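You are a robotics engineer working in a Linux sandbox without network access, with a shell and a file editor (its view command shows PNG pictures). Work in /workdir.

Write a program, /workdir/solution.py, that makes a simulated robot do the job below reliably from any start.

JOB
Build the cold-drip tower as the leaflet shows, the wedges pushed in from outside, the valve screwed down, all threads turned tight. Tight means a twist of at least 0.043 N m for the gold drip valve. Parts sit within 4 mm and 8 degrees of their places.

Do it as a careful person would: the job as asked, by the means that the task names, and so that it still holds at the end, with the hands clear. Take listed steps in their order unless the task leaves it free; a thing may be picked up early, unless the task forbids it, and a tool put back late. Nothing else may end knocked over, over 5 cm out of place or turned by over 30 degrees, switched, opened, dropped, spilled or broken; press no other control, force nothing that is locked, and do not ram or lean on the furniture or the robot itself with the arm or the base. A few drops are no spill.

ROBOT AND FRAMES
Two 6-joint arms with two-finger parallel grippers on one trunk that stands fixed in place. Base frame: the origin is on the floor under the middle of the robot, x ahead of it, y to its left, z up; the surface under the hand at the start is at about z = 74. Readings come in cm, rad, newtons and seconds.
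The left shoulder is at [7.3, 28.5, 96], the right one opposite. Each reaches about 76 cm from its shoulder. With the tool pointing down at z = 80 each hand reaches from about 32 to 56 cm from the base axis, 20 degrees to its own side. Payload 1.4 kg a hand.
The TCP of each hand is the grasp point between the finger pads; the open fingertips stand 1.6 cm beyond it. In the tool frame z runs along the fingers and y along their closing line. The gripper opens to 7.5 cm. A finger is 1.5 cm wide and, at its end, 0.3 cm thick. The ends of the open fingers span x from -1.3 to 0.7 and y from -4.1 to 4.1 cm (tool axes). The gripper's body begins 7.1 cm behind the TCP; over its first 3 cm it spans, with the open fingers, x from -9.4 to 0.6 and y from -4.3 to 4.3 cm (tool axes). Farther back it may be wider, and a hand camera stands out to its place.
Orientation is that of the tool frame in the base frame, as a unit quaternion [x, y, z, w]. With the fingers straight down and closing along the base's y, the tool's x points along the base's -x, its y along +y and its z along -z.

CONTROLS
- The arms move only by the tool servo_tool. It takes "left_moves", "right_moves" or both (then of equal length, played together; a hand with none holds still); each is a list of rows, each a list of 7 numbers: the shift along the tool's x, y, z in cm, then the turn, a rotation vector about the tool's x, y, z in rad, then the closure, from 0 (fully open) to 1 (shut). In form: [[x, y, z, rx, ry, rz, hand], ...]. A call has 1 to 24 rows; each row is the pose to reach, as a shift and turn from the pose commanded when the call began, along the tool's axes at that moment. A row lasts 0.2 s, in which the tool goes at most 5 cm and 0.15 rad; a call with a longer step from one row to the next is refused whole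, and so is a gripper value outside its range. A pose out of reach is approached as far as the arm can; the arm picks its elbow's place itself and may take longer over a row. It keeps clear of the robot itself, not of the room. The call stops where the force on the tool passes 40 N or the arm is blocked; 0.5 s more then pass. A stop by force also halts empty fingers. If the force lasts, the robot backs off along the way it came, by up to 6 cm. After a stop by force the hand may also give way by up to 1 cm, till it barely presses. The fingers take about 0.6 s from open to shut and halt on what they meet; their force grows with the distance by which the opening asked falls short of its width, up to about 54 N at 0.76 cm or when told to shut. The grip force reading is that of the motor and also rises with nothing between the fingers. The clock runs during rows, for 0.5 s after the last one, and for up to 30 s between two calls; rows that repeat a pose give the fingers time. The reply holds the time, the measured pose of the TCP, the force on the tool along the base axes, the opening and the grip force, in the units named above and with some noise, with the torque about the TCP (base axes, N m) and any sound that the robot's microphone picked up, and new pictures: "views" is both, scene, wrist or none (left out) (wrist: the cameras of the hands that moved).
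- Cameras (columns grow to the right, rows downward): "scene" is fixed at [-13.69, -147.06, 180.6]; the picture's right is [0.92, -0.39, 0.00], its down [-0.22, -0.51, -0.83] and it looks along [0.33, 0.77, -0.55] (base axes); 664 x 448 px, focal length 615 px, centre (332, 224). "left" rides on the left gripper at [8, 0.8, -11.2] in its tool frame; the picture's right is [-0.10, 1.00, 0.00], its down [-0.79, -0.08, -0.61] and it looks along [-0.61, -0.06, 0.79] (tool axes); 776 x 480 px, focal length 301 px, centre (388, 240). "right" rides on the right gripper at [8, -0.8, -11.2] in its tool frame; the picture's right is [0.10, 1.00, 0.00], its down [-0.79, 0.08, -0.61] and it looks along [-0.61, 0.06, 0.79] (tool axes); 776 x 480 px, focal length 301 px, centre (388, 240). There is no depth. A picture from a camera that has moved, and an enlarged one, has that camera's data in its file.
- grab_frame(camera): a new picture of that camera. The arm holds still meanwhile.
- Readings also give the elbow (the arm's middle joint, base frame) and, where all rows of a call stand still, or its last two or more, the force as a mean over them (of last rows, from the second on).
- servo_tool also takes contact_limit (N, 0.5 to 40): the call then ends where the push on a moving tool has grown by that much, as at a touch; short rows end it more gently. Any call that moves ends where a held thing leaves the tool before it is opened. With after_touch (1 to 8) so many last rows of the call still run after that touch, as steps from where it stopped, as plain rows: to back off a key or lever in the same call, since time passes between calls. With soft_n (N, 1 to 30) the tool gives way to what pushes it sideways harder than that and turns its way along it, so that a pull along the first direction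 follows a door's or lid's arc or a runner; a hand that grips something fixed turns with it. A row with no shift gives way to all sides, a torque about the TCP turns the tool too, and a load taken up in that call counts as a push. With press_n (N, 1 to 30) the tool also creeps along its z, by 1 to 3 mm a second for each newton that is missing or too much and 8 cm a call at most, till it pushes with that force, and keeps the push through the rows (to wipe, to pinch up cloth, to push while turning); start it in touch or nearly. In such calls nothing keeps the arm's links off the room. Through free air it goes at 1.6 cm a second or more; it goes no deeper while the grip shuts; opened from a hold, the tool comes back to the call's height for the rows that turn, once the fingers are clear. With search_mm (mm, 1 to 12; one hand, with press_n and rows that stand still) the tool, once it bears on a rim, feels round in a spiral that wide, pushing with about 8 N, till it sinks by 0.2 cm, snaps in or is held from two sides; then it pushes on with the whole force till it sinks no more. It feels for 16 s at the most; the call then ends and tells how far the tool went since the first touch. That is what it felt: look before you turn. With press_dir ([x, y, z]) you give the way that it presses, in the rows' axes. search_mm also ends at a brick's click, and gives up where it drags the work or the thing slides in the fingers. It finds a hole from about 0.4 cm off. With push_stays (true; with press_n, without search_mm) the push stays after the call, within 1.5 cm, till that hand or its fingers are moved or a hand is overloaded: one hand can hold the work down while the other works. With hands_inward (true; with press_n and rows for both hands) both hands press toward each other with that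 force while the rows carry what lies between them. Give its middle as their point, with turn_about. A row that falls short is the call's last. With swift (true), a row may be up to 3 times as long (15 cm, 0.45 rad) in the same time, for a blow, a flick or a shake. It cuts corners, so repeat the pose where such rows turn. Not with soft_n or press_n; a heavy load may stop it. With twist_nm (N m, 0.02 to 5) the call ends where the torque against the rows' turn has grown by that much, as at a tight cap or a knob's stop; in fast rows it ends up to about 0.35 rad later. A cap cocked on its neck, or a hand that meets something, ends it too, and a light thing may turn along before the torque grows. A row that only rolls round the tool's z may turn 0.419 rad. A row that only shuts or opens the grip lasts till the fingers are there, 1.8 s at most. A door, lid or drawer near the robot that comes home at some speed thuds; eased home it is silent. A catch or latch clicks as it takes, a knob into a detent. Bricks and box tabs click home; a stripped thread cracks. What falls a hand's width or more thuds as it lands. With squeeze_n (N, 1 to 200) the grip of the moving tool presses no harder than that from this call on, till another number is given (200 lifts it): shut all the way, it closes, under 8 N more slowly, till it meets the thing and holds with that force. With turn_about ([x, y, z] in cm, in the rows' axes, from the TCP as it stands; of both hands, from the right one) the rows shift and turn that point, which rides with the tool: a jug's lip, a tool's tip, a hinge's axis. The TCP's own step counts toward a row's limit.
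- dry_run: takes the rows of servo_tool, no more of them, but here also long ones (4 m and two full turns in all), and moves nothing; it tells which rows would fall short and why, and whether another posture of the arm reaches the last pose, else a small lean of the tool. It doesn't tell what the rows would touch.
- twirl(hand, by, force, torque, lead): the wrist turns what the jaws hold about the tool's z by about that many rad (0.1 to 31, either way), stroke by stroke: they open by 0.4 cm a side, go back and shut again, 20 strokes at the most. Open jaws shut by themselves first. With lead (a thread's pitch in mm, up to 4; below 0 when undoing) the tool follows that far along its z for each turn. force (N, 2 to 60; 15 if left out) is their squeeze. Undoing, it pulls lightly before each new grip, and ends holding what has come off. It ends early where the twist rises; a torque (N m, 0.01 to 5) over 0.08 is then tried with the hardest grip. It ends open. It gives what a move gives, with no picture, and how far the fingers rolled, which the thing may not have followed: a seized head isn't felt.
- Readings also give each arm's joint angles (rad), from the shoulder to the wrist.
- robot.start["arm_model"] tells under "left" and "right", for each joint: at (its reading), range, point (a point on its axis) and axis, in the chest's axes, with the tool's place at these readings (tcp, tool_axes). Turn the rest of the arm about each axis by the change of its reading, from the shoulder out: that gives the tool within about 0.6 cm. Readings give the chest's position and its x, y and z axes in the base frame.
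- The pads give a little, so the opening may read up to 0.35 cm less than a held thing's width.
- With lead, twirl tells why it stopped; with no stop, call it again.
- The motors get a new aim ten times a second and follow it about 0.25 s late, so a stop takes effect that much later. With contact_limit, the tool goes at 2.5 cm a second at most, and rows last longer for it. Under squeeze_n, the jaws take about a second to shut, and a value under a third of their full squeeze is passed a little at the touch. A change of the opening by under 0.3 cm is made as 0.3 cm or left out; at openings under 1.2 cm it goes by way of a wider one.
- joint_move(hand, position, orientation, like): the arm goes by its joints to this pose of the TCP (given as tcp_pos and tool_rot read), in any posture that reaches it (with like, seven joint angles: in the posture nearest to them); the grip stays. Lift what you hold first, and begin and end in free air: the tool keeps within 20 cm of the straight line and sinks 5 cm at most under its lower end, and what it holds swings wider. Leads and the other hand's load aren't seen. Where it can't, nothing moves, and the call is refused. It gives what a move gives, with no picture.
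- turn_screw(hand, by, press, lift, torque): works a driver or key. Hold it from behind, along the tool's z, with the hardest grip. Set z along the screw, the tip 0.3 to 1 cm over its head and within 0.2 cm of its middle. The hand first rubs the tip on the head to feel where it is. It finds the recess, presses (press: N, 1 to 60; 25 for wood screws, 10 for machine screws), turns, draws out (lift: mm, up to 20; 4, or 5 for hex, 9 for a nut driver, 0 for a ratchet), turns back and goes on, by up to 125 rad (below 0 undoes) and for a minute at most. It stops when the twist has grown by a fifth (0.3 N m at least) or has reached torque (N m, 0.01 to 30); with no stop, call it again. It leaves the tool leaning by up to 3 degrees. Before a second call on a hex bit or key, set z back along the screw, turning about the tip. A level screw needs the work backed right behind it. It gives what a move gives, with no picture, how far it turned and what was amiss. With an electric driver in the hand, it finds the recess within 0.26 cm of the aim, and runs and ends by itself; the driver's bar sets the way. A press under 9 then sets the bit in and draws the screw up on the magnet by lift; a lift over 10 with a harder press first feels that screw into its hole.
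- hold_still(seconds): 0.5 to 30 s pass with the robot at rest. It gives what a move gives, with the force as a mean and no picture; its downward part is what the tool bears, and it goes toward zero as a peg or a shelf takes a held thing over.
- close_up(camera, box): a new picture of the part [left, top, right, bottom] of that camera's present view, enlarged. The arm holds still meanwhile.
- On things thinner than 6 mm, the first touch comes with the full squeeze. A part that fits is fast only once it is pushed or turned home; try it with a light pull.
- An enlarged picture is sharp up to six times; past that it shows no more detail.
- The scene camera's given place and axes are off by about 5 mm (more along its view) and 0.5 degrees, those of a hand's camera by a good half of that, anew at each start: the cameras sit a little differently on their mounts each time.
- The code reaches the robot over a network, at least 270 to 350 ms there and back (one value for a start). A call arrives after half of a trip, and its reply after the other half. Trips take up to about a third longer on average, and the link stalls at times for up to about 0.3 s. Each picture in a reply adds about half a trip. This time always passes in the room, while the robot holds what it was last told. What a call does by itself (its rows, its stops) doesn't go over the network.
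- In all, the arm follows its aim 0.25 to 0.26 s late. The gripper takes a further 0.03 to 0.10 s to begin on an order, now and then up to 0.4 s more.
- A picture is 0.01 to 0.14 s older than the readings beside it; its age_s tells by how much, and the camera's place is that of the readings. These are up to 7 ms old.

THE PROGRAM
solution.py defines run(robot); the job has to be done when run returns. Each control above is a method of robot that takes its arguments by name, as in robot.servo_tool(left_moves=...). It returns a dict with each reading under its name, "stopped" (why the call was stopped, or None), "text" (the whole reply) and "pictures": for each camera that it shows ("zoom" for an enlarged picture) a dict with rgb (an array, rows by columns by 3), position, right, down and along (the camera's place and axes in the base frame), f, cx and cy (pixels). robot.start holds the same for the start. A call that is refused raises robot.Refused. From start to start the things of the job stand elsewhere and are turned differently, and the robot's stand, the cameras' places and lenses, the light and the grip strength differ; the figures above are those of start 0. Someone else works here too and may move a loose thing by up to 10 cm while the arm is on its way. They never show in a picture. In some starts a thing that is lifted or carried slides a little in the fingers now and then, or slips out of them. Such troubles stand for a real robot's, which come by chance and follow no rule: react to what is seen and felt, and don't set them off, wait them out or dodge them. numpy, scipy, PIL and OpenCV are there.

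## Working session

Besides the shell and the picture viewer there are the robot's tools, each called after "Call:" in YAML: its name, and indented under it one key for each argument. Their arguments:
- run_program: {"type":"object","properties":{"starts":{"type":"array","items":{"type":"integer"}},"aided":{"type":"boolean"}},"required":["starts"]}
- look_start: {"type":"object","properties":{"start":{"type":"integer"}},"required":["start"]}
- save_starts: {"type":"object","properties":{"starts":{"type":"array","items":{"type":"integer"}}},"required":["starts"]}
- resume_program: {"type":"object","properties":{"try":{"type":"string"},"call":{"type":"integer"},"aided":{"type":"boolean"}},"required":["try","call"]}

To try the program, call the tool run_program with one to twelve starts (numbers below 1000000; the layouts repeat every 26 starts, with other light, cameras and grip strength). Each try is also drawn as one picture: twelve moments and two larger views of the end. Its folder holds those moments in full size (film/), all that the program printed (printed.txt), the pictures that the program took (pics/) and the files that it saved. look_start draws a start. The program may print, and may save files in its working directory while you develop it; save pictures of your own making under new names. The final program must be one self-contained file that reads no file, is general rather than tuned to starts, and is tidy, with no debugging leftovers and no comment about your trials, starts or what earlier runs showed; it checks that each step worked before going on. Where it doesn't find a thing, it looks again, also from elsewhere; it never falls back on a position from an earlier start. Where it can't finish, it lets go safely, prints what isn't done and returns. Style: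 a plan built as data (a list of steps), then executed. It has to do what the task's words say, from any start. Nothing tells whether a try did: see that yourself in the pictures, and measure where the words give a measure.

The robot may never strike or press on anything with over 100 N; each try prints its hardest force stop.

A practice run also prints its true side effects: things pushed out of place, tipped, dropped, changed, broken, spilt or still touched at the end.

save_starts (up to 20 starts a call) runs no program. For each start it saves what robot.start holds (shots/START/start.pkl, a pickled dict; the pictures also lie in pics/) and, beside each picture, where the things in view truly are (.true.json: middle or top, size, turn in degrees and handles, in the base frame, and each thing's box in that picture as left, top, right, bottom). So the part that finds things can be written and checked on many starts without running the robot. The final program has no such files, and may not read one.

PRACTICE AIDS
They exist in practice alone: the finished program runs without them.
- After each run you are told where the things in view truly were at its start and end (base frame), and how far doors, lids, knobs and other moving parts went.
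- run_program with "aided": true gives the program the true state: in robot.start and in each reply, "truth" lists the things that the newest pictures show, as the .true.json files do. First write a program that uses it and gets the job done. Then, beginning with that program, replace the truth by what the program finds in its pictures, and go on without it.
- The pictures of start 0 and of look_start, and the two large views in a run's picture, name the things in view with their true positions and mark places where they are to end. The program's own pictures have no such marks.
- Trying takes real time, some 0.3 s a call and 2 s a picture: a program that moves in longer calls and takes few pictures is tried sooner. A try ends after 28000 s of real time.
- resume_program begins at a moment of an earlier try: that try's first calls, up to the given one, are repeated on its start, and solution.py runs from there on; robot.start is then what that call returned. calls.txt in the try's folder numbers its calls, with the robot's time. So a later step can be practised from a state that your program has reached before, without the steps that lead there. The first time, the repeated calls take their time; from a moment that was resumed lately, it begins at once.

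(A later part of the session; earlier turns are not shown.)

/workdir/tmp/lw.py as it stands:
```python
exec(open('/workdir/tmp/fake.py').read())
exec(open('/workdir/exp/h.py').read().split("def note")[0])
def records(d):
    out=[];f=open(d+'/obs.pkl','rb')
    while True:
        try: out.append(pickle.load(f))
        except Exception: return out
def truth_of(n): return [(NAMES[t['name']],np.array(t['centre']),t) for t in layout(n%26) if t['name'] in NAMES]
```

```bash
cd /workdir && cat src/60_hands.py src/75_jobs.py src/80_fasteners.py src/90_plan.py
```

```text
# ---------------------------------------------------------------- moving about

def space_for(arm, without=(), opening=None):
    """The room as it is now, for an arm with what it holds."""
    world = arm.world
    things = {thing: thing.pose for thing in world.things if thing is not arm.held and thing not in without}
    return Space(arm, things, opening, load_of(arm), world.other(arm))


def travel(arm, joints):
    try:
        way = space_for(arm).route(joints)
    except Blocked:
        back_away(arm, least=7)
        way = space_for(arm).route(joints)
    for via in way:
        if np.abs(via - arm.joints).max() > 0.03:
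            arm.swing_to(via)


def apart(arm, joints, other, other_joints):
    """The least distance between two arms over rows of their joint angles."""
    (centres, radii), (other_centres, other_radii) = arm.balls(joints), other.balls(other_joints)
    return (cdist(np.vstack(centres), np.vstack(other_centres)) - np.tile(radii, len(centres))[:, None]
            - np.tile(other_radii, len(other_centres))).min()


def park(arm):
    travel(arm, np.array([arm.outward * 1.1, -0.3, 0.45, -0.45, 0, 0]))


def make_room(arm, postures):
    """Parks the other arm if it is near an arm's way to some postures."""
    other, postures = arm.world.other(arm), np.nan_to_num(np.reshape(postures, (-1, 6)))
    if apart(other, other.joints, arm, np.vstack([np.linspace(arm.joints, postures[0], 4)[1:], postures])) < 12:
        park(other)


LOOKOUTS = ((32, 46, 96, 5, 6), (36, 34, 96, 20, 38), (32, 10, 96, -70, 22), (24, 40, 96, 5, -10), (44, 58, 102, 35, 30))


def lookout(arm, x, y, z, heading, tilt):
    """A high posture from which the hand's camera sees a part of the arm's side of the table."""
    return arm.solve(pose((x, y * arm.outward, z), tool_axes(heading * arm.outward * DEG, tilt * DEG)))


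def search_from_lookouts(world, least=0):
    """Takes each arm's camera to its lookouts, to the least number of them or until all things are known."""
    for arm in world.arms:
        park(arm)
    if world.missing():
        world.search_with(world.scene)
    for number, spot in enumerate(LOOKOUTS):
        for arm in world.arms:
            joints = lookout(arm, *spot)
            if number < least or world.missing():
                make_room(arm, joints)
                if space_for(arm).clearance(joints)[0] > 2.5:
                    travel(arm, joints)
                    world.search_with(arm.camera)


def look_again(world, kind, attempt):
    """Looks for a lost thing: first from where the cameras are, then from the lookouts."""
    if attempt:
        return search_from_lookouts(world)
    spot = world.last_seen.get(kind, np.zeros(3))
    for camera in sorted([arm.camera for arm in world.arms], key=lambda eye: np.linalg.norm(eye.pose[:3, 3] - spot))[:1] + [world.scene]:
        if kind in world.missing():
            world.search_with(camera)


def assume_rest(world):
    """A rest that does not show is taken to lie square under the raised shelves."""
    raised = [thing for thing in world.things if thing.kind.endswith('shelf') and thing.pose[2, 3] > TABLE + 0.4]
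    if raised:
        where = resting('rest', *np.mean([shelf.middle[:2] for shelf in raised], axis=0), yaw_of(raised[0].pose) + np.pi / 2)
        world.things.append(Thing(world.belief, 'rest', where, resting_doubt('rest', where, 2.0)))


def survey(world):
    """Finds all things and calibrates the arms on them."""
    for arm in world.arms:
        arm.resync()
        world.find_fingers(arm)
    world.scan(world.picture(world.scene), ['leaflet', 'rack', 'upright'])
    search_from_lookouts(world, least=2)
    if not world.all('rest'):
        assume_rest(world)
    world.span = np.percentile([0] + [thing.middle[1] for thing in world.things], (0, 100))


# ---------------------------------------------------------------- the steps

def loose_parts(world, kind):
    """The parts of a kind that are not in their places; looks for them if none is known."""
    for attempt in range(3):
        parts = [thing for thing in world.all(kind) if thing not in world.placed.values()]
        if parts:
            return parts
        look_again(world, kind, attempt)
    raise Trouble(f'the {kind} is not to be seen')


def stopovers(world, thing):
    """Free seats for a thing on the part of the table that things were seen on, the handiest first."""
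    things, (right, left) = obstacles(world, thing), world.span
    spots = sorted(itertools.product(range(28, 62, 3), range(-54, 55, 3)),
                   key=lambda spot: np.hypot(spot[0] - 36, abs(spot[1]) - 15) + 25 * (spot[0] % 2 or spot[1] % 2))
    yaws = np.arange(0, 360 / KINDS[thing.kind].turns, 30) * DEG if KINDS[thing.kind].turns else [0.0]
    seats = (on_table(thing.kind, x, y, yaw) for x, y in spots for yaw in yaws if right < y < left)
    return (seat for seat in seats if room_at(thing.shape, seat.local, things) > 2.5)


def plan_move(world, thing, seat):
    """The best first move toward a seat, and where it leads: to that seat, or to a stopover for a new grasp."""
    things = obstacles(world, thing)
    taking = [taking_costs(arm, thing, thing.pose, things) for arm in world.arms]
    giving = [giving_costs(arm, seat, world.poses(), things) for arm in world.arms]
    move = best_move(world.arms, thing.kind, taking, giving)
    best, least = (move.cost, move, seat), np.min(taking) + np.min(giving) + STOPOVER_COST
    for stopover in itertools.islice(stopovers(world, thing), 80 * (thing.kind != 'upright')):
        if best[0] < least + 2 or least > 3 * TOO_COSTLY:
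            break
        there = [taking_costs(arm, thing, stopover.local, things) for arm in world.arms]
        move = best_move(world.arms, thing.kind, taking, there)
        cost = move.cost + best_move(world.arms, thing.kind, there, giving).cost + STOPOVER_COST
        best = min(best, (cost, move, stopover), key=lambda option: option[0])
    return best


def put_down(arm):
    """Sets what an arm holds on a free spot of the table."""
    world, thing = arm.world, arm.held
    hold, things = arm.hold._replace(tool=inverse(thing.local)), obstacles(world, thing)
    seats = list(itertools.islice(stopovers(world, thing), 0, 200, 1 if thing.shape.round else 3))
    costs = [giving_costs(arm, seat, {}, things, [hold]).min() + 0.02 * rank for rank, seat in enumerate(seats)]
    if not seats:
        raise Trouble(f'there is no room for the {thing.kind} on the table')
    place(arm, seats[np.argmin(costs)])


def fetch(world, seat):
    """Picks up a part for a seat; tells the arm, and the seat or the stopover to which it is to bring the part."""
    thing, (cost, move, goal) = min(((thing, plan_move(world, thing, seat)) for thing in loose_parts(world, seat.kind)),
                                    key=lambda option: option[1][0])
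    if cost > 3 * TOO_COSTLY:
        raise Trouble(f'no hand can bring the {seat.kind} to its place')
    pick(thing, move)
    return move.arm, goal


def bring(world, seat):
    """Brings a part of the seat's kind into the seat."""
    for _ in range(4):
        arm, goal = next(((arm, seat) for arm in world.arms if arm.held), None) or fetch(world, seat)
        try:
            place(arm, goal)
            if goal is seat:
                return
        except Awkward:
            put_down(arm)
    raise Trouble(f'the {seat.kind} cannot be taken in a way that suits its place')


def fit_part(world, name):
    bring(world, SEATS[name])


def put_aside(world, thing, giving):
    """Moves a part to a free spot away from the tower's site, from which it can later go on to its seat."""
    things, tower = obstacles(world, thing), {Standin('base', SHAPES['base']): world.site}
    taking, options = [taking_costs(arm, thing, thing.pose, things) for arm in world.arms], []
    seats = (seat for seat in stopovers(world, thing) if room_at(thing.shape, seat.local, tower) >= 6)
    for seat in itertools.islice(seats, 100):
        there = [taking_costs(arm, thing, seat.local, things) for arm in world.arms]
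        move, nearness = best_move(world.arms, thing.kind, taking, there), 20 / np.linalg.norm((seat.local - world.site)[:2, 3])
        options.append((move.cost + move_cost(world.arms, thing.kind, there, giving) + nearness ** 2, move, seat))
    if not options:
        raise Trouble(f'there is no room for the {thing.kind} on the table')
    _, move, seat = min(options, key=lambda option: option[0])
    pick(thing, move)
    place(move.arm, seat)


def choose_site(world):
    """Settles where the hands can best build the tower; that may be where the base is."""
    base, = loose_parts(world, 'base')
    loose = obstacles(world, base)
    clearing = clearing_costs(world, loose)
    least, world.site = rehearse(world, base.pose, loose, clearing).cost - STOPOVER_COST, base.pose
    for count, site in enumerate(itertools.islice(sites(loose), 50)):
        if count > 15 and least < 33:
            break
        cost = rehearse(world, site, loose, clearing, least).cost
        if cost < least:
            least, world.site = cost, site


def set_base(world):
    """Clears the site and puts the base there."""
    for arm in world.arms:
        if arm.held and arm.held.kind != 'base':
            put_down(arm)
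    base, = loose_parts(world, 'base')
    loose = obstacles(world, base)
    rehearsal = rehearse(world, world.site, loose, clearing_costs(world, loose))
    for thing in rehearsal.aside:
        put_aside(world, thing, rehearsal.giving[thing.kind])
    if np.linalg.norm(difference(world.site, base.pose)[:2]) > 0.5 or abs(wrap(yaw_of(world.site) - yaw_of(base.pose), np.pi)) > 0.05:
        bring(world, on_table('base', *world.site[:2, 3], yaw_of(world.site)))
    world.placed['base'], = loose_parts(world, 'base')


# ---------------------------------------------------------------- the wedges and the valve

KNOB_SQUEEZE, KNOB_PUSH = 20, 10
PITCH, TIGHT = 0.1, 0.043


def press_wedge(world, name):
    """Squeezes a wedge home between one finger on its head and the other behind the upright."""
    wedge, seat = world.placed[name], SEATS[name]
    costs = np.array([clamping_costs(arm, seat_pose(seat, world.poses()), obstacles(world, wedge)) for arm in world.arms])
    side, number = np.unravel_index(costs.argmin(), costs.shape)
    arm, clamp = world.arms[side], CLAMPS[number]
    seating = Seating(arm, wedge, seat)
    out = max(seating.out(), 0)
    opening = min(clamp.width + 2 * out + 1.4, FULL_OPENING)
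    reach_for(arm, wedge, clamp._replace(tool=shifted(clamp.tool, out * X)), opening)
    arm.grip(0.0, 40)
    wedge.local = wedge.local @ pose(np.clip(out + clamp.width - arm.opening, 0, out) * X)
    wedge.loosen(doubt(0.2, 0.03))
    arm.grip(opening)
    back_away(arm)
    seating.check(0.0)
    if seating.out() > 0.15:
        raise Trouble('the wedge is not home')


def see_to_wedge(world, name):
    """Looks whether a wedge is still home, and presses it back if it has worked loose."""
    wedge = world.placed[name]
    seating = Seating(min(world.arms, key=lambda arm: np.linalg.norm(arm.nominal_shoulder[:3, 3] - wedge.middle)), wedge, SEATS[name])
    wedge.loosen(doubt(0.1, 0.02))
    if not seating.look_from_aside() or seating.out() > 0.15:
        press_wedge(world, name)


def screw_down(world):
    """Turns the valve, stroke by stroke, until it sinks no more and the twist has grown.

    The hand pushes down as it turns, so that the glass holds in its shelf until the twist is well over what is due."""
    valve, lid = world.placed['valve'], world.placed['lid']
    _, arm, grasp, span = best_stroke(world.arms, valve.pose, obstacles(world, valve, lid))

    def look():
        view = world.picture(arm.camera, np.vstack([lid.surroundings(1.0), carry(valve.pose, 10 * Z)]))
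        if not all([world.follow(view, lid), world.follow(view, valve)]):
            raise Trouble('the valve is not to be seen')
        return (inverse(lid.pose @ SEATS['valve'].local) @ valve.pose)[2, 3]

    def stroke():
        knob = carry(valve.pose, KNOB * Z)
        close_on(arm, valve, grasp, KNOB_SQUEEZE)
        try:
            arm.bear_down(KNOB_PUSH)
            angle = -arm.circle(knob, -span, free=False)
            twists.append(arm.twist)
        finally:
            arm.bear_down(0.0)
        arm.grip(KNOB_OPENING)
        arm.circle(knob, angle, rise=0.5)
        world.placed['base'].loosen(doubt(0.1, 1e-3, rise=1e-3, yaw=0.01))
        valve.loosen(doubt(0.05, 0.01))
        look()
        steer(arm, arm.tool, lambda: valve.pose @ grasp.tool, look, tolerances(0.25, 0.15, 0.03, 0.05), 3)
        return angle

    reach_for(arm, valve, grasp, KNOB_OPENING)
    heights, twists, idle = [look()], [], 0
    while idle < 6 and len(twists) * span < 14 * np.pi:
        due = PITCH * stroke() / (2 * np.pi)
        heights.append(look())
        idle = idle + 1 if heights[-2] - heights[-1] < 0.6 * due else 0
        grown = twists[-1] - np.median(twists[:-idle - 1] or twists)
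        if idle and heights[-1] < 0.0 and (grown > 1.5 * TIGHT or idle > 2):
            return back_away(arm)
    raise Trouble('the valve does not run down its thread')


# ---------------------------------------------------------------- the plan

Step = namedtuple('Step', 'name action arguments')
PLAN = [
    Step('look over the table', survey, ()),
    Step('choose the site', choose_site, ()),
    Step('set the base', set_base, ()),
    *[Step(name, fit_part, (name,)) for name in list(SEATS)[:10]],
    Step('first wedge', fit_part, ('first wedge',)),
    Step('press the first wedge home', press_wedge, ('first wedge',)),
    Step('second wedge', fit_part, ('second wedge',)),
    Step('press the second wedge home', press_wedge, ('second wedge',)),
    *[Step(name, fit_part, (name,)) for name in ('blue glass', 'lid', 'valve')],
    Step('screw the valve down', screw_down, ()),
    Step('see to the first wedge', see_to_wedge, ('first wedge',)),
    Step('see to the second wedge', see_to_wedge, ('second wedge',)),
]
ATTEMPTS = 5


def recover(world):
    """Brings the hands into a state from which a step can begin anew, and notes the poses at which it went wrong."""
    for arm in world.arms:
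        arm.snags.append(arm.pose)
        if arm.has_lost_hold():
            world.forget(arm.held)
            arm.held = None
        back_away(arm, least=0 if arm.held else 8)


def carry_out(world, step):
    """Tries a step until it has worked; tells whether it has."""
    for arm in world.arms:
        arm.snags.clear()
    for attempt in range(ATTEMPTS):
        try:
            if attempt:
                recover(world)
            step.action(world, *step.arguments)
            return True
        except (Trouble, world.robot.Refused, np.linalg.LinAlgError) as trouble:
            print(f'{step.name}: {trouble}')
    return False


def clear_hand(world, arm):
    """Sets down what a hand holds and takes it away from the work."""
    if arm.held:
        put_down(arm)
    back_away(arm)
    park(arm)


def run(robot):
    world = World(robot)
    done = sum(1 for _ in itertools.takewhile(lambda step: carry_out(world, step), PLAN))
    for arm in sorted(world.arms, key=lambda arm: not arm.held):
        carry_out(world, Step(f'clear the {arm.side} hand', clear_hand, (arm,)))
    if done < len(PLAN):
        print('Not done:', ', '.join(step.name for step in PLAN[done:]))
```

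```bash
cd /workdir && awk '$1>=760 && $1<=1110' runs/031_start7/log.txt | sed 's/F \[[^]]*\]//' | cut -c1-135 | awk '{ if ($3=="steer") { if (++k%3==1) print } else print }' | head -70
```

```text
 762 1270.7   steer l long shelf z24.96 [-1.1  2.5 -3.6] [18  8 -1] x3.0  w 5.7 98 l:upr- l:upr- l:lon91 r:upr91 r:upr- r:lon87 r:upr- 
 777 1285.3   DROP long shelf True gate 3.1 out 2.85 [ 0.2 -0.3] 91 r:upr- r:lon85 r:upr- r:upr93 r:lon75
 782 1290.7   steer l long shelf z21.05 [0.3 0.  0.8] [2 0 0] x0.8  w 5.7  l:upr71 l:upr72 l:lon86 r:upr90 r:upr- r:lon90 r:upr- r:upr6
 788 1297.7   check [ 0.3  0.1  0.9 -0.1 -1.  -0.3] r:lon96 r:upr- r:upr82 r:lon90
 789 1301.9 SNAP long shelf cpu 85
 789 1301.9 STEP first wedge
 789 1301.9 PICK wedge right cost 1.16 tilt 20 [ 45.75 -30.03  74.82]
 804 1340.7   steer r tool z2.59 [-0.3 -0.1 -2.1] [ 4  4 -1] x1.3  w 3.1  r:wed85
 810 1349.5   steer r tool z2.24 [0.4 1.  1.4] [11 -1  0] x0.9  w 3.1  r:wed88
 814 1357.3   held [ 0.54 -0.18 -2.2  -1.61 11.58 -3.31] w 1.54
 814 1357.3 PLACE first wedge
 824 1379.0   cams [[35.0, -15.0, 111.0], [48.0, 12.0, 101.0]]
 833 1392.2   steer r wedge z22.31 [-0.8  0.1 -0.3] [-5 -4  3] x0.4  w 1.54  r:lon100 r:upr74 r:wed92 l:lon98 l:upr93 l:wed79
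 842 1403.2   steer r wedge z22.19 [ 4.4 -1.7  0.8] [-16 -18   1] x4.4  w 1.54  r:lon96 r:upr72 r:wed89 l:lon90 l:upr91 l:wed65
 849 1412.7   check [-11.3   4.3   0.8  17.8  -8.8   7.5] :wed90 l:lon95 l:upr92 l:wed88
 850 1415.4 SNAP first wedge cpu 90
 850 1415.4 STEP press the first wedge home
 860 1439.8   steer r tool z26.73 [-0.9  0.1  0.9] [4 0 4] x0.4  w 6.98  r:wed86
 866 1450.8   check [-0.1  0.4  0.4 15.6 -6.   5. ]  r:lon90 r:upr90 r:wed91
 867 1453.0 SNAP press the first wedge home cpu 91
 867 1453.0 STEP second wedge
 867 1453.0 PICK wedge right cost 4.97 tilt 20 [ 55.52 -16.09  74.88]
 877 1474.2   steer r tool z5.38 [-0.9 -0.9 -2.7] [-3  6 -2] x1.1  w 3.5  r:wed60
 884 1486.2   held [-11.13  18.52  -6.26 -21.54  21.06  14.55] w 1.93
 884 1486.2 PLACE second wedge
 884 1486.2 TROUBLE the wedge cannot go into its place as it is held
 884 1486.2 PLACE the table
 889 1496.5   cams [[35.0, 6.0, 86.0]]
 891 1500.8   steer r wedge z1.98 [ 0.8 -1.   0.2] [17  4 -3] x0.3  w 1.93 d40! r:wed38! r:wed52 r:wed49! r:wed61 r:res95 r:rac97 r:wed
 897 1509.8   DROP wedge False gate 0.3 out 0.52 [-1.8 -3.1]  r:wed63 r:wed62
 901 1515.8   steer r wedge z0.58 [ 0.4 -0.2  1.2] [13 -6 -4] x0.6  w 1.93  r:wed71
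 905 1521.7   DROP wedge False gate 0.3 out 0.46 [-0.7 -1.8]  r:wed68 r:wed58
 913 1533.4   DROP wedge False gate 0.3 out 0.46 [ 0.1 -1.6]  r:wed69 r:wed58
 915 1536.8   steer r wedge z0.76 [-1.1 -1.5 -0.6] [ 13 -14 -19] x0.3  w 1.93  r:wed59
 919 1542.6   DROP wedge False gate 0.3 out 0.48 [-1.  -2.3]  r:wed61 r:wed64
 927 1554.0   DROP wedge False gate 0.3 out 0.46 [-0.5 -1.6]  r:wed66 r:wed60
 929 1556.8   steer r wedge z0.62 [-0.7  0.4  0.8] [  5  -4 -33] x0.4  w 1.93  r:wed63
 933 1562.5   DROP wedge False gate 0.3 out 0.47 [-1.5 -2.3]  r:wed61 r:wed58
 939 1571.5   DROP wedge False gate 0.3 out 0.4 [0.9 0. ]  r:wed66 r:wed62
 939 1571.5 TROUBLE the wedge does not go into its place
 941 1577.2 PLACE second wedge
 950 1591.9   cams [[21.0, -23.0, 111.0], [13.0, 8.0, 114.0]]
 956 1601.7   steer r wedge z23.27 [3.5 2.  2.9] [ 9  3 -8] x1.0  w 1.93 73 r:upr76 r:wed22! r:wed53 l:lon95 l:upr88 l:wed31! l:wed38! 
 965 1614.3   steer r wedge z23.15 [ 5.  -3.6 -2.5] [-5 17 31] x1.9  w 1.93 n58 r:upr35! r:upr- r:wed51 l:lon79 l:upr86 l:wed29! l:wed3
 974 1625.7   steer r wedge z23.03 [ 3.4 -4.3 -7.3] [-36  -6 -12] x10.4  w 1.93  r:lon78 r:upr74 r:wed54 l:lon91 l:upr85 l:wed29! l:wed
 983 1637.3   steer r wedge z23.31 [  1.6   0.7 -10.4] [-33  20  -8] x14.8  w 1.93 5! r:upr88 r:wed22! r:wed54 l:lon85 l:upr86 l:wed31!
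 992 1649.7   steer r wedge z23.19 [ 7.1 -6.1 -9.2] [-42  -7  -1] x13.1  w 1.93  r:lon90 r:upr93 r:wed52 l:lon83 l:upr90 l:wed22! l:wed
1001 1661.9   steer r wedge z23.70 [-8.8 -3.1 -9.3] [  5 -14  -2] x4.7  w 1.93  r:lon85 r:upr94 r:wed50 l:lon79 l:upr90 l:wed19! l:wed5
1010 1675.2   steer r wedge z24.52 [ -6.7  -7.  -22.1] [-105   80   -3] x31.6  w 1.94  r:wed35! r:wed44! l:lon40! l:lon83 l:upr89 l:wed
1019 1689.1   steer r wedge z24.32 [ -8.7  -9.1 -19.5] [-34 150 -39] x27.9  w 1.94 r88 r:wed32! r:wed42! r:wed51 l:lon81 l:upr83 l:wed2
1030 1705.2   steer r wedge z24.70 [  5.9 -15.4 -22.8] [-97  -7  -1] x15.2  w 1.94 83 r:wed20! r:wed23! r:wed33! l:lon73 l:upr91 l:wed2
1040 1719.7   steer r wedge z24.52 [-11.9 -13.1 -16.5] [-40  39   3] x8.2  w 1.94 82 r:wed16! r:wed35! r:wed33! l:lon68 l:upr89 l:wed29
1049 1733.3   steer r wedge z24.38 [ -6.   -5.  -22.3] [-96  39 -29] x31.8  w 1.94  r:wed27! r:wed33! r:wed40! l:lon82 l:upr89 l:wed23!
1058 1748.6   steer r wedge z26.13 [-24.9  -2.4 -38.4] [-56  97  -5] x54.9  w 1.95 on53 r:upr46! r:upr91 r:wed48! r:wed73 l:lon65 l:upr
1070 1765.9 TROUBLE the wedge does not sit in its place
1070 1765.9   check [ -18.4  -65.2  -49.4 -153.3  125.6  122.8] r85 l:wed17! l:wed33! l:wed31!
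1073 1777.0 PICK wedge right cost 2.19 tilt 20 [ 28.59  -4.85 102.15]
1082 1800.6 TROUBLE the wedge is not where it was
```

```bash
cd /workdir && awk '$1>=867 && $1<=884' runs/031_start7/log.txt | sed 's/F \[[^]]*\]//' | cut -c1-150; python3 tmp/ov.py 031_start7 874 877 879 881 884 891; grep -n "def wedge" -A12 src/20_shapes.py; sed -n 1,48p src/52_grasps.py
```

```text
 867 1453.0 SNAP press the first wedge home cpu 91
 867 1453.0 STEP second wedge
 867 1453.0 PICK wedge right cost 4.97 tilt 20 [ 55.52 -16.09  74.88]
 875 1470.4   steer r tool z8.24 [ 3.8  2.4 -4.3] [  2  -1 -10] x0.9  w 3.5  r:bas20! r:upr29! r:sho43! r:lid31! r:val70 r:wed6! r:wed59 r:wed59
 877 1474.2   steer r tool z5.38 [-0.9 -0.9 -2.7] [-3  6 -2] x1.1  w 3.5  r:wed60
 879 1477.1   steer r tool z4.95 [ 0.8 -0.5  1.6] [ 2 -1 -3] x0.7  w 3.5  r:wed62
 881 1480.5   steer r tool z3.00 [-0.5  0.4  0.4] [4 0 0] x0.3  w 3.5  r:wed52
 884 1486.2   held [-11.13  18.52  -6.26 -21.54  21.06  14.55] w 1.93
 884 1486.2 PLACE second wedge
 884 1486.2 TROUBLE the wedge cannot go into its place as it is held
 884 1486.2 PLACE the table
162:def wedge():
163-    head, pin, half, high, tip = 2.0, 2.4, 0.34, 0.7, 0.14
164-    plan = [(0, -half), (pin - 0.64, -half), (pin, -tip), (pin, tip), (pin - 0.64, half), (0, half)]
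165-    lines = box_lines(0.04 - head, -0.02, 0.76, 0.04, 1.77) + [((pin, y, 0), (pin, y, high)) for y in (-tip, tip)]
166-    for z in (0, high):
167-        lines += loop([(x, y, z) for x, y in plan])[:-1]
168-    return Shape([box(0.04 - head, -0.02, 0.76, 0.04, 1.77), box(0, pin - 0.64, half, 0, high), box(0, pin, tip, 0, high)], lines=lines)
169-
170-
171-def shelf_rest():
172-    rails = [((-8.0, 8.0), (y - 0.6, y + 0.6), (0, 1.2)) for y in (-4.5, 4.5)]
173-    lines = [np.add(line, (0, y, 0)) for y in (-4.5, 4.5) for line in box_lines(-8.0, 8.0, 0.6, 0, 1.2)]
174-    return Shape(rails + [box(-1.2, 1.2, 3.9, 0, 0.4)], lines=lines + [((x, -3.9, 0.4), (x, 3.9, 0.4)) for x in (-1.2, 1.2)])


# ---------------------------------------------------------------- ways to hold the parts, and their seats

Grasp = namedtuple('Grasp', 'tool width cost spare', defaults=(1.5,))
Grasp.__doc__ = "The tool's pose in a part's frame, the part's width there, a penalty, and how much wider the fingers open."
PAD = np.array([0.1, 0, 1.0])
TILTS = (-15, 0, 10, 20, 30, 38, 45, 50)
STANDOFF, HOVER, KNOB_OPENING = 5.0, 1.2, 5.0


def pinch(point, heading, tilt, width, cost=0.0):
    axes = tool_axes(heading * DEG, tilt * DEG)
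    return Grasp(pose(point - axes @ PAD, axes), width, cost)


def pinches(lowest, width, tilts=TILTS, x=0.0, headings=(0,), cost=0.0):
    """Grasps whose fingertips come down to a height on the part; those that show it from aside are preferred."""
    return [pinch((x, 0, lowest + 0.6 * np.cos(tilt * DEG) + 0.55 * np.sin(abs(tilt) * DEG)), heading, tilt, width,
                  cost + abs(tilt - 25) / 100) for tilt in tilts for heading in headings]


def slot_pinches(lowest, width, tilts, x, cost=0.0):
    """Grasps along a board with one fingertip in a slot."""
    return [grasp._replace(spare=0.8) for grasp in pinches(lowest, width, tilts, x, (90, -90), cost)]


GRASPS = {
    'base': slot_pinches(0.7, 2.63, TILTS[1:7], x=9.19),
    'upright': [pinch((0, 0, height), 90, tilt, 1.2, tilt / 100)
                for height, tilt in ((19.5, 10), (19, 25), (17.5, 40), (16, 55), (14, 70), (13, 85))],
    'short shelf': pinches(0.25, 5.8, (0, 4, 8), x=-4.5) + pinches(0.25, 5.8, (20, 35, 45), x=-3.0)
    + pinches(0.3, 5.8, (47, 50), x=-8.3, cost=0.5) + slot_pinches(0.35, 4.42, (10, 22, 35), x=4.32, cost=2.0),
    'long shelf': pinches(0.25, 5.8, TILTS[:7]) + pinches(0.25, 5.8, TILTS[1:7], x=-3.5, cost=0.3)
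    + slot_pinches(0.45, 4.42, (22,), x=4.32, cost=3.0),
    'wedge': pinches(0.3, 1.6, x=-1.0) + pinches(0.7, 1.6, TILTS[1:7], x=-1.4, headings=(180,), cost=0.6)
    + pinches(1.0, 2.0, TILTS[1:7], x=-1.0, headings=(90, -90), cost=3.0),
    'dish': pinches(0.62, 5.8),
    'carafe': pinches(2.3, 5.0),
    'collar': pinches(0.7, 4.8),
    'brewing glass': pinches(3.4, 5.6, TILTS + (60,)),
    'basket': pinches(3.9, 5.6, TILTS + (60,)),
    'spreader': pinches(0.65, 1.56),
    'blue glass': pinches(4.2, 5.6, TILTS + (60,)),
    'lid': pinches(0.8, 5.6),
    'valve': [pinch(KNOB * Z, 0, tilt, 2.6) for tilt in (60, 72, 84, 96, 108, 120, 130, -45, -60, -75, -90)],
}
CLAMPS = pinches(0.95, 3.2, TILTS[1:] + (60,), x=-0.4, headings=(90, -90))
```

View /workdir/tmp/v.png

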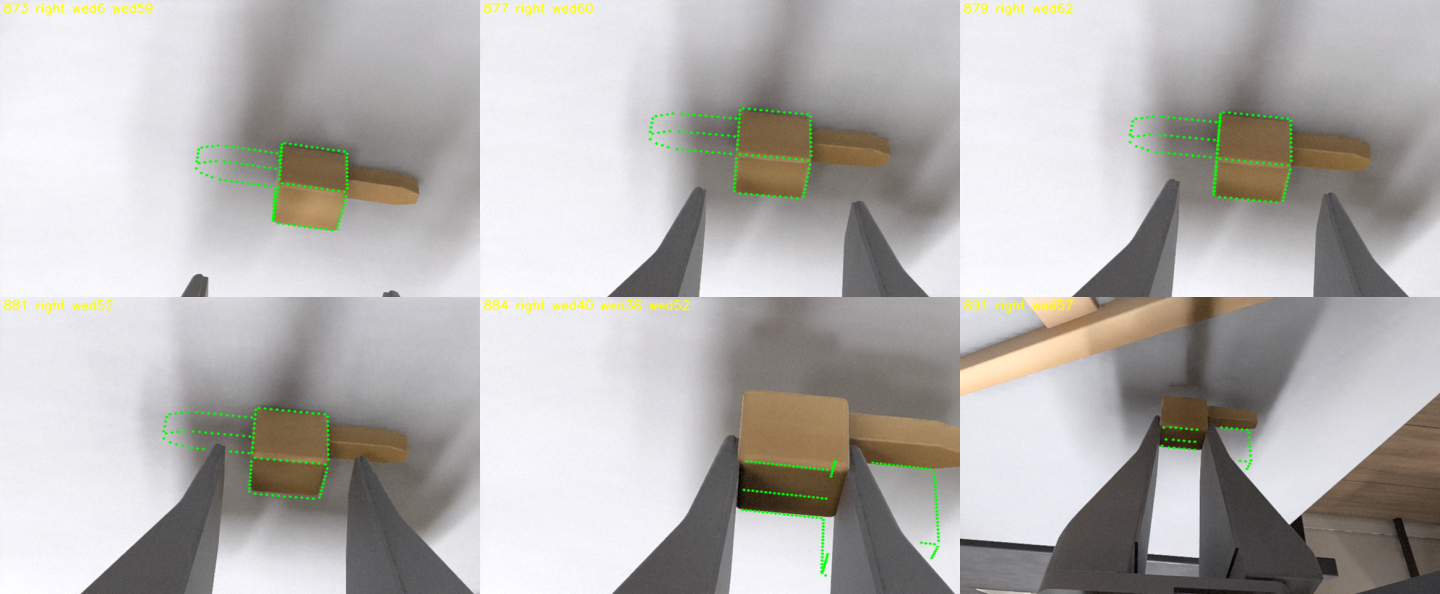

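```bash
cd /workdir && cat > tmp/st.py <<'E'
import re,glob,sys,collections,numpy as np
T=collections.defaultdict(list);H=collections.defaultdict(list)
for f in glob.glob('runs/%s_start*/log.txt'%sys.argv[1]):
    for l in open(f):
        p=l.split()
        if len(p)>4 and p[2]=='steer':
            if p[4]=='tool':
                m=re.findall(r'[lr]:(\w\w\w)(\d+)(!?)',l)
                if m and not m[-1][2]: T[m[-1][0]].append(int(m[-1][1]))
            else:
                for m in re.findall(r'[lr]:(%s)(\d+)(!?)'%p[4][:3],l): H[p[4]].append(int(m[1]))
for n,D in (('pick',T),('held',H)):
    print(n,' '.join('%s%s'%(k,np.percentile(v,(0,5,50)).round().astype(int)) for k,v in D.items()))
E
python3 tmp/st.py 031; cat src/35_finding.py
```

```text
pick wed[52 68 84] bas[61 64 78] upr[91 92 98] dis[89 91 95] car[69 69 78] col[71 71 89] sho[72 74 89] bre[55 55 58] spr[70 73 80] lon[88 88 93] blu[54 56 64] lid[83 83 85] val[70 80 89]
held wedge[15 23 63] base[20 66 85] upright[66 78 95] dish[68 71 90] carafe[57 71 87] collar[59 61 81] short[56 65 84] brewing[36 38 52] basket[35 43 56] spreader[69 71 81] long[71 76 88] blue[44 45 56] lid[51 53 73] valve[51 65 95]


# ---------------------------------------------------------------- finding things on the table

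Kind = namedtuple('Kind', 'count stuff turns')
Kind.__doc__ = "How many there are, what they look made of, and how often they look the same in a full turn."
KINDS = {
    'leaflet': Kind(1, 'paper', 1), 'base': Kind(1, 'wood', 2), 'long shelf': Kind(1, 'wood', 2),
    'short shelf': Kind(1, 'wood', 2), 'rack': Kind(1, 'warm', 2), 'upright': Kind(2, 'wood', 2),
    'stand': Kind(1, 'warm', 4), 'blue glass': Kind(1, 'blue', 0), 'dish': Kind(1, 'gold', 0), 'lid': Kind(1, 'wood', 0),
    'rest': Kind(1, 'warm', 2), 'valve': Kind(1, 'warm', 1), 'wedge': Kind(2, 'warm', 1), 'collar': Kind(1, 'white', 0),
    'spreader': Kind(1, 'white', 0), 'basket': Kind(1, 'steel', 0), 'brewing glass': Kind(1, 'glass', 0),
    'carafe': Kind(1, 'glass', 0),
}
LOOK_ALIKE = (('long shelf', 'short shelf'), ('lid', 'dish', 'basket', 'collar', 'spreader', 'brewing glass', 'carafe'))
TABLE_LOW, TABLE_HIGH = np.array([15, -80]), np.array([88, 66])
RACK_PITCH, KNOB = 9.0, 8.2
WHITE_MIDDLES = {'collar': 1.1, 'spreader': 2.0}
LEAST_SUPPORT = {'base': 0.65, 'long shelf': 0.68, 'short shelf': 0.68, 'rack': 0.6, 'blue glass': 0.42, 'brewing glass': 0.42, 'carafe': 0.42,
                 'basket': 0.5, 'wedge': 0.5, 'valve': 0.5, 'spreader': 0.5}


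def resting(kind, x, y, yaw):
    """The pose of a thing that lies in its usual way with its middle over a spot."""
    lean, height = {'valve': (84 * DEG, 0.48), 'leaflet': (0.55, 0), 'upright': (0, 0.4),
                    'short shelf': (0, 0.7), 'long shelf': (0, 0.7)}.get(kind, (0, 0))
    rotation = turn(Z * yaw) @ turn(Y * lean)
    return pose((*((x, y) - (rotation @ SHAPES[kind].middle)[:2]), TABLE + height), rotation)


def resting_doubt(kind, where, shift=1.0, yaw=0.2):
    """How far a thing that rests on the table may be from its usual pose."""
    rise, lean = {'valve': (0.04, 0.07), 'leaflet': (1.5, 0.05), 'upright': (0.03, 0.006), 'short shelf': (0.6, 0.1),
                  'long shelf': (0.6, 0.1)}.get(kind, (0.01, 0.002))
    pivot = where[:3, :3] @ (KNOB * Z if kind == 'valve' else SHAPES[kind].middle * (1, 1, 0))
    return doubt(shift, lean, rise, yaw if KINDS[kind].turns else 1e-3, pivot)


def ramp(values, low, high):
    return np.clip((values - low) / (high - low), 0, 1)


def stuffs(view):
    """For each kind of stuff, how much each pixel of the halved picture looks like it, judged against the table."""
    if 'stuffs' not in view.levels:
        red, green, blue = cv2.split(2 * np.log(view.level(2)))
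        light, warmth = (red + green + blue) / 3, red - blue
        bare = (np.abs(warmth) < 0.22) & (view.mask[::2, ::2] == 0)
        bare &= light > np.percentile(np.append(light[bare], 0), 70) - 0.5
        for width in (0.1, 0.06, 0.04):
            sums = cv2.resize(np.dstack([light, warmth, 0 * light + 1]) * (bare[..., None] + np.float32(1e-4)), None, fx=0.125,
                              fy=0.125, interpolation=cv2.INTER_AREA)
            sums = cv2.resize(cv2.GaussianBlur(sums, (0, 0), width * sums.shape[1]), light.shape[::-1])
            lighter, warmer = light - sums[..., 0] / sums[..., 2], warmth - sums[..., 1] / sums[..., 2]
            bare &= (np.abs(lighter) < 2.5 * width) & (np.abs(warmer) < 0.04 + width / 2)
        warm, cold = ramp(warmer, 0.05, 0.2), ramp(-warmer, 0.06, 0.2)
        plain = 1 - np.maximum(ramp(warmer, 0.12, 0.25), cold)
        view.levels['stuffs'] = {
            'table': plain * (1 - warm) * ramp(lighter, -0.45, -0.25) * ramp(lighter, 0.25, 0.12), 'warm': warm, 'blue': cold,
            'wood': np.maximum(warm, ramp(-lighter, 0.15, 0.4) * ramp(warmer, -0.03, 0.05)) * ramp(lighter, 0.05, -0.1),
            'gold': np.maximum(ramp(warmer, 0.3, 0.7), ramp(lighter, 0.1, 0.25)), 'white': plain * ramp(lighter, 0.03, 0.12),
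            'steel': plain * ramp(np.abs(lighter), 0.08, 0.25), 'paper': 0 * cold + 1,
            'glass': plain * ramp(-lighter, 0.02, 0.08) * ramp(lighter, -0.7, -0.4)}
    return view.levels['stuffs']


def patches(view, shape, where, most=70):
    """Points, level with a thing's middle, that show inside its outline and in a ring around it."""
    middle = carry(where, shape.middle)
    lens = {'rgb': np.zeros((64, 64, 3)), 'cx': 32.5, 'cy': 32.5}
    ray = middle - view.camera[:3, 3]
    lens['f'] = 30 * np.linalg.norm(ray) / (shape.radius + 1.3)
    sketch = View(lens, pose(view.camera[:3, 3], turn(swing(Z, unit(ray)))))
    for piece in shape.pieces:
        sketch.cover(carry(where, piece), sketch.mask)
    away = cv2.distanceTransform(1 - sketch.mask, cv2.DIST_L2, 3) * (shape.radius + 1.3) / 30
    found = [np.argwhere(part)[:, ::-1] for part in (away == 0, (away > 0.25) & (away < 1.3))]
    return [sketch.on_level(pixels[np.linspace(0, len(pixels) - 1, most).astype(int)], middle[2]) for pixels in found]


def sampled(view, stuff, points, taken, unknown):
    """How much the picture looks like a stuff at these points."""
    pixels = view.project(points)[0]
    columns, rows = np.moveaxis(np.clip(pixels, 0, view.size - 1).astype(int), -1, 0)
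    known = (np.abs(pixels - view.size / 2) < view.size / 2).all(-1) & (taken[rows, columns] == 0)
    return np.where(known, stuffs(view)[stuff][rows // 2, columns // 2], unknown)


def likeness(view, kind, where, shifts, taken):
    """For each shift of a thing's pose, how much its inside looks like its stuff, and its surroundings like the table."""
    inside, around = (points + shifts[:, None] for points in patches(view, SHAPES[kind], where))
    return sampled(view, KINDS[kind].stuff, inside, taken, 0.35).mean(1), sampled(view, 'table', around, taken, 0.5).mean(1)


def sightings(view, kind, taken, most=4):
    """The likeliest poses of a thing in a view, by its outline and colour; taken marks what is explained already."""
    shape, (_, stuff, turns) = SHAPES[kind], KINDS[kind]
    lying = resting(kind, 0, 0, 0)
    width, length = np.sort(np.abs(lying[:2, :3]) @ (shape.high - shape.low))
    step = {'rest': 0.6, 'valve': 0.4}.get(kind, np.clip(width / 7, 0.35, 1.0) if turns else 0.4)
    yaws = np.linspace(0, 2 * np.pi / turns, int(1.3 * length / step / turns), endpoint=False) if turns else [0.0]
    yaws = np.arange(-3, 4) * 0.05 if kind == 'leaflet' else yaws
    xs, ys = np.mgrid[TABLE_LOW[0]:TABLE_HIGH[0]:step, TABLE_LOW[1]:TABLE_HIGH[1]:step]
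    spots = np.dstack([xs, ys, np.full(xs.shape, carry(lying, shape.middle)[2])])
    depth, window = view.project(spots)[1], (int(width / step) | 1,) * 2
    filled = cv2.blur(sampled(view, stuff, spots, taken, 0), window)
    around = cv2.blur(sampled(view, 'table', spots, taken, 0.4), np.multiply(window, 3))
    spots = spots[(filled > (0.12 if kind == 'rest' else 0.3)) & (around > (0.45 if width < 3 else 0.2))
                  & (depth > 8) & (depth < view.focal * width / 5)]
    cells, found = np.floor(unit(spots - view.camera[:3, 3])[:, :2] * 3.5), [np.zeros((0, 4))]
    for cell in np.unique(cells, axis=0):
        there = spots[(cells == cell).all(1)]
        starts, shifts = [resting(kind, *there.mean(0)[:2], yaw) for yaw in yaws], there - there.mean(0)
        scores = np.array([np.prod(likeness(view, kind, start, shifts, taken), 0) for start in starts])
        if len(yaws) < 8 and turns < 2:
            scale = 2 ** int(np.clip(np.log2(0.9 * step * view.focal / view.project(there.mean(0))[1]), 0, 3))
            scores = np.sqrt(scores) * [1.4 * match(view, shape, start, shifts, scale) for start in starts]
        found.append(np.column_stack([scores.max(0), there[:, :2], np.take(yaws, scores.argmax(0))]))
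    found, result = np.vstack(found), []
    while len(found) and len(result) < most and found[:, 0].max() > 0.25:
        best = found[found[:, 0].argmax()]
        result.append(resting(kind, *best[1:]))
        found = found[np.linalg.norm(found[:, 1:3] - best[1:3], axis=1) > max(width, length / 3) * 0.8]
    return result
```

```bash
cd /workdir && awk '$1>=815 && $1<=910' runs/031_start4/log.txt | sed 's/F \[[^]]*\]//' | cut -c1-150 | tail -22; awk '$1>=590 && $1<=640' runs/031_start6/log.txt | sed 's/F \[[^]]*\]//' | cut -c1-150; python3 tmp/ov.py 031_start7 872 854
```

```text
 848 1447.7   steer l wedge z22.34 [-0.8  0.4  0. ] [-4 -5 -1] x1.2  w 1.53  l:lon93 l:upr87 l:wed90 r:lon88 r:upr67 r:wed84
 851 1451.5   steer l wedge z22.34 [-0.2  0.4  0. ] [ -4 -10 -15] x0.5  w 1.53  l:lon92 l:upr88 l:wed87 r:lon88 r:upr69 r:wed84
 854 1455.3   steer l wedge z22.38 [-0.9 -0.7 -0.4] [4 3 1] x1.3  w 1.53  l:lon92 l:upr86 l:wed85 r:lon82 r:upr69 r:wed82
 857 1458.8   steer l wedge z22.32 [-2.6 -5.1  0.7] [-2  2 -2] x5.1  w 1.53  l:lon44! l:lon92 l:upr87 l:wed86 r:lon79 r:upr29! r:upr72 r:wed68
 860 1463.1   steer l wedge z22.41 [ 2.3 -0.6 -0.1] [21 -4 16] x1.6  w 1.53  l:lon91 l:upr85 l:wed88 r:lon82 r:upr62 r:wed62
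 864 1469.2   check [  2.3 -10.3   1.    1.7 -14.   16.6] :wed65 r:lon95 r:upr77 r:wed62
 865 1472.1 SNAP second wedge cpu 101
 865 1472.1 STEP press the second wedge home
 871 1483.3   steer l tool z29.05 [ 0.5 -0.1  2.6] [-1 -8  0] x0.5  w 6.63 bas- l:sho64 l:upr30! l:upr90 l:bas44! l:res99 l:sta86 l:wed85 l:wed86
 873 1487.0   steer l tool z26.84 [0.3 1.  0.3] [ 1  1 -5] x0.4  w 6.63  l:wed91
 875 1490.2   steer l tool z24.76 [ 0.7 -0.3  1.9] [ 1 -4 -4] x1.2  w 6.63  l:wed88
 877 1493.1   steer l tool z24.90 [ 0.1 -0.2  0.6] [ 5  3 -1] x0.4  w 6.63  l:wed90
 881 1500.4 TROUBLE the wedge does not sit in its place
 881 1500.4   check [  3.5  -0.7   0.9  11.7 -29.7  10.8]  l:lon98 l:upr88 l:wed86
 894 1534.1   steer r tool z26.33 [-1.6 -0.6  0.7] [ 1  0 -2] x0.7  w 4.76 ho62 r:upr84 r:bas35! r:upr32! r:res98 r:sta97 r:rac97 r:wed80 r:wed65
 896 1537.3   steer r tool z24.71 [-0.2  0.5  1.1] [ 5  1 -4] x0.7  w 4.76  r:wed83
 900 1544.9   check [  2.8  -0.    1.4  17.6 -11.3  -6.9]  r:lon96 r:upr86 r:wed90
 901 1547.1 SNAP press the second wedge home cpu 103
 901 1547.1 STEP blue glass
 901 1547.1 PICK blue glass right cost 0.22 tilt 30 [ 49.55 -21.07  77.75]
 908 1559.8   steer r tool z10.24 [ 0.5 -0.7  0. ] [ 5 -1  0] x0.2  w 7.1  r:sta97 r:rac98 r:bas- r:blu65 r:blu67
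 910 1563.3   steer r tool z7.86 [ 0.1  0.1 -0.5] [ 4 -1 -1] x0.2  w 7.1  r:blu65
 590  952.2   steer r basket z17.28 [-0.1  0.9  0.8] [  4 -14 -21] x0.3  w 5.41 :col71 r:bre78 r:bas69 l:bre54 l:bas57 r:bre84 r:bas70 l:bre56 l:bas53
 593  955.8   steer r basket z16.31 [-3.2 -0.1 -2.5] [4 8 3] x1.2  w 5.41  r:bre84 r:bas69 l:bre58 l:bas49! l:bas51
 596  959.4   steer r basket z16.04 [-0.7  1.1  0.2] [7 1 2] x0.4  w 5.41  r:bre76 r:bas58 l:bre58 l:bas49! l:bas49! l:bas50
 599  963.2   DROP basket True gate 3.84 out 3.37 [0.5 1.6] bas77 l:bre60 l:bas45! l:bas46! l:bas48!
 602  967.3   steer r basket z13.27 [-1.7 -0.1 -0. ] [2 4 2] x1.1  w 5.41  r:bre- r:bas83 l:bre65 l:bas47! l:bas46! l:bas48!
 605  970.9   steer r basket z13.27 [-0.8  0.6  0. ] [ 8 -5  1] x0.6  w 5.41  r:bre- r:bas82 l:bre66 l:bas46! l:bas50
 608  974.7   DROP basket True gate 1.04 out 0.69 [-0.2  1.4]  r:bre- r:bas- l:bre66 l:bas48! l:bas53
 611  978.1   steer r basket z11.97 [ 0.2 -3.7 -0.2] [-30 -10  -1] x2.5  w 5.41  r:bre- r:bas- l:bre38! l:bre66 l:bas58
 615  983.7 TROUBLE the basket does not sit in its place
 615  983.7   check [  0.1  -4.9  -1.3 -43.9  -1.1   9.6] r:bre- r:bas68 l:bre47 l:bas55
 619  995.6 PICK basket left cost 0.77 tilt 20 [30.92 -9.01 88.34]
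 629 1020.4   steer l tool z22.12 [-0.6  1.4  1.9] [-2 -1 -2] x0.4  w 7.14  l:sho86 l:upr90 l:upr64 l:sta93 l:dis- l:wed98 l:col- l:bas75 l:bas77
 631 1023.9   steer l tool z19.49 [-1.6 -0.5  1.7] [-2  6 -5] x0.7  w 7.14  l:bas69
 633 1027.0   steer l tool z17.57 [-0.9  0.4  0. ] [ 3  2 -1] x0.5  w 7.14  l:bas77
 637 1035.3   held [ 0.23  0.12 -0.   -1.3  -2.71 -0.86] w 5.41
 637 1035.3 PLACE basket
```

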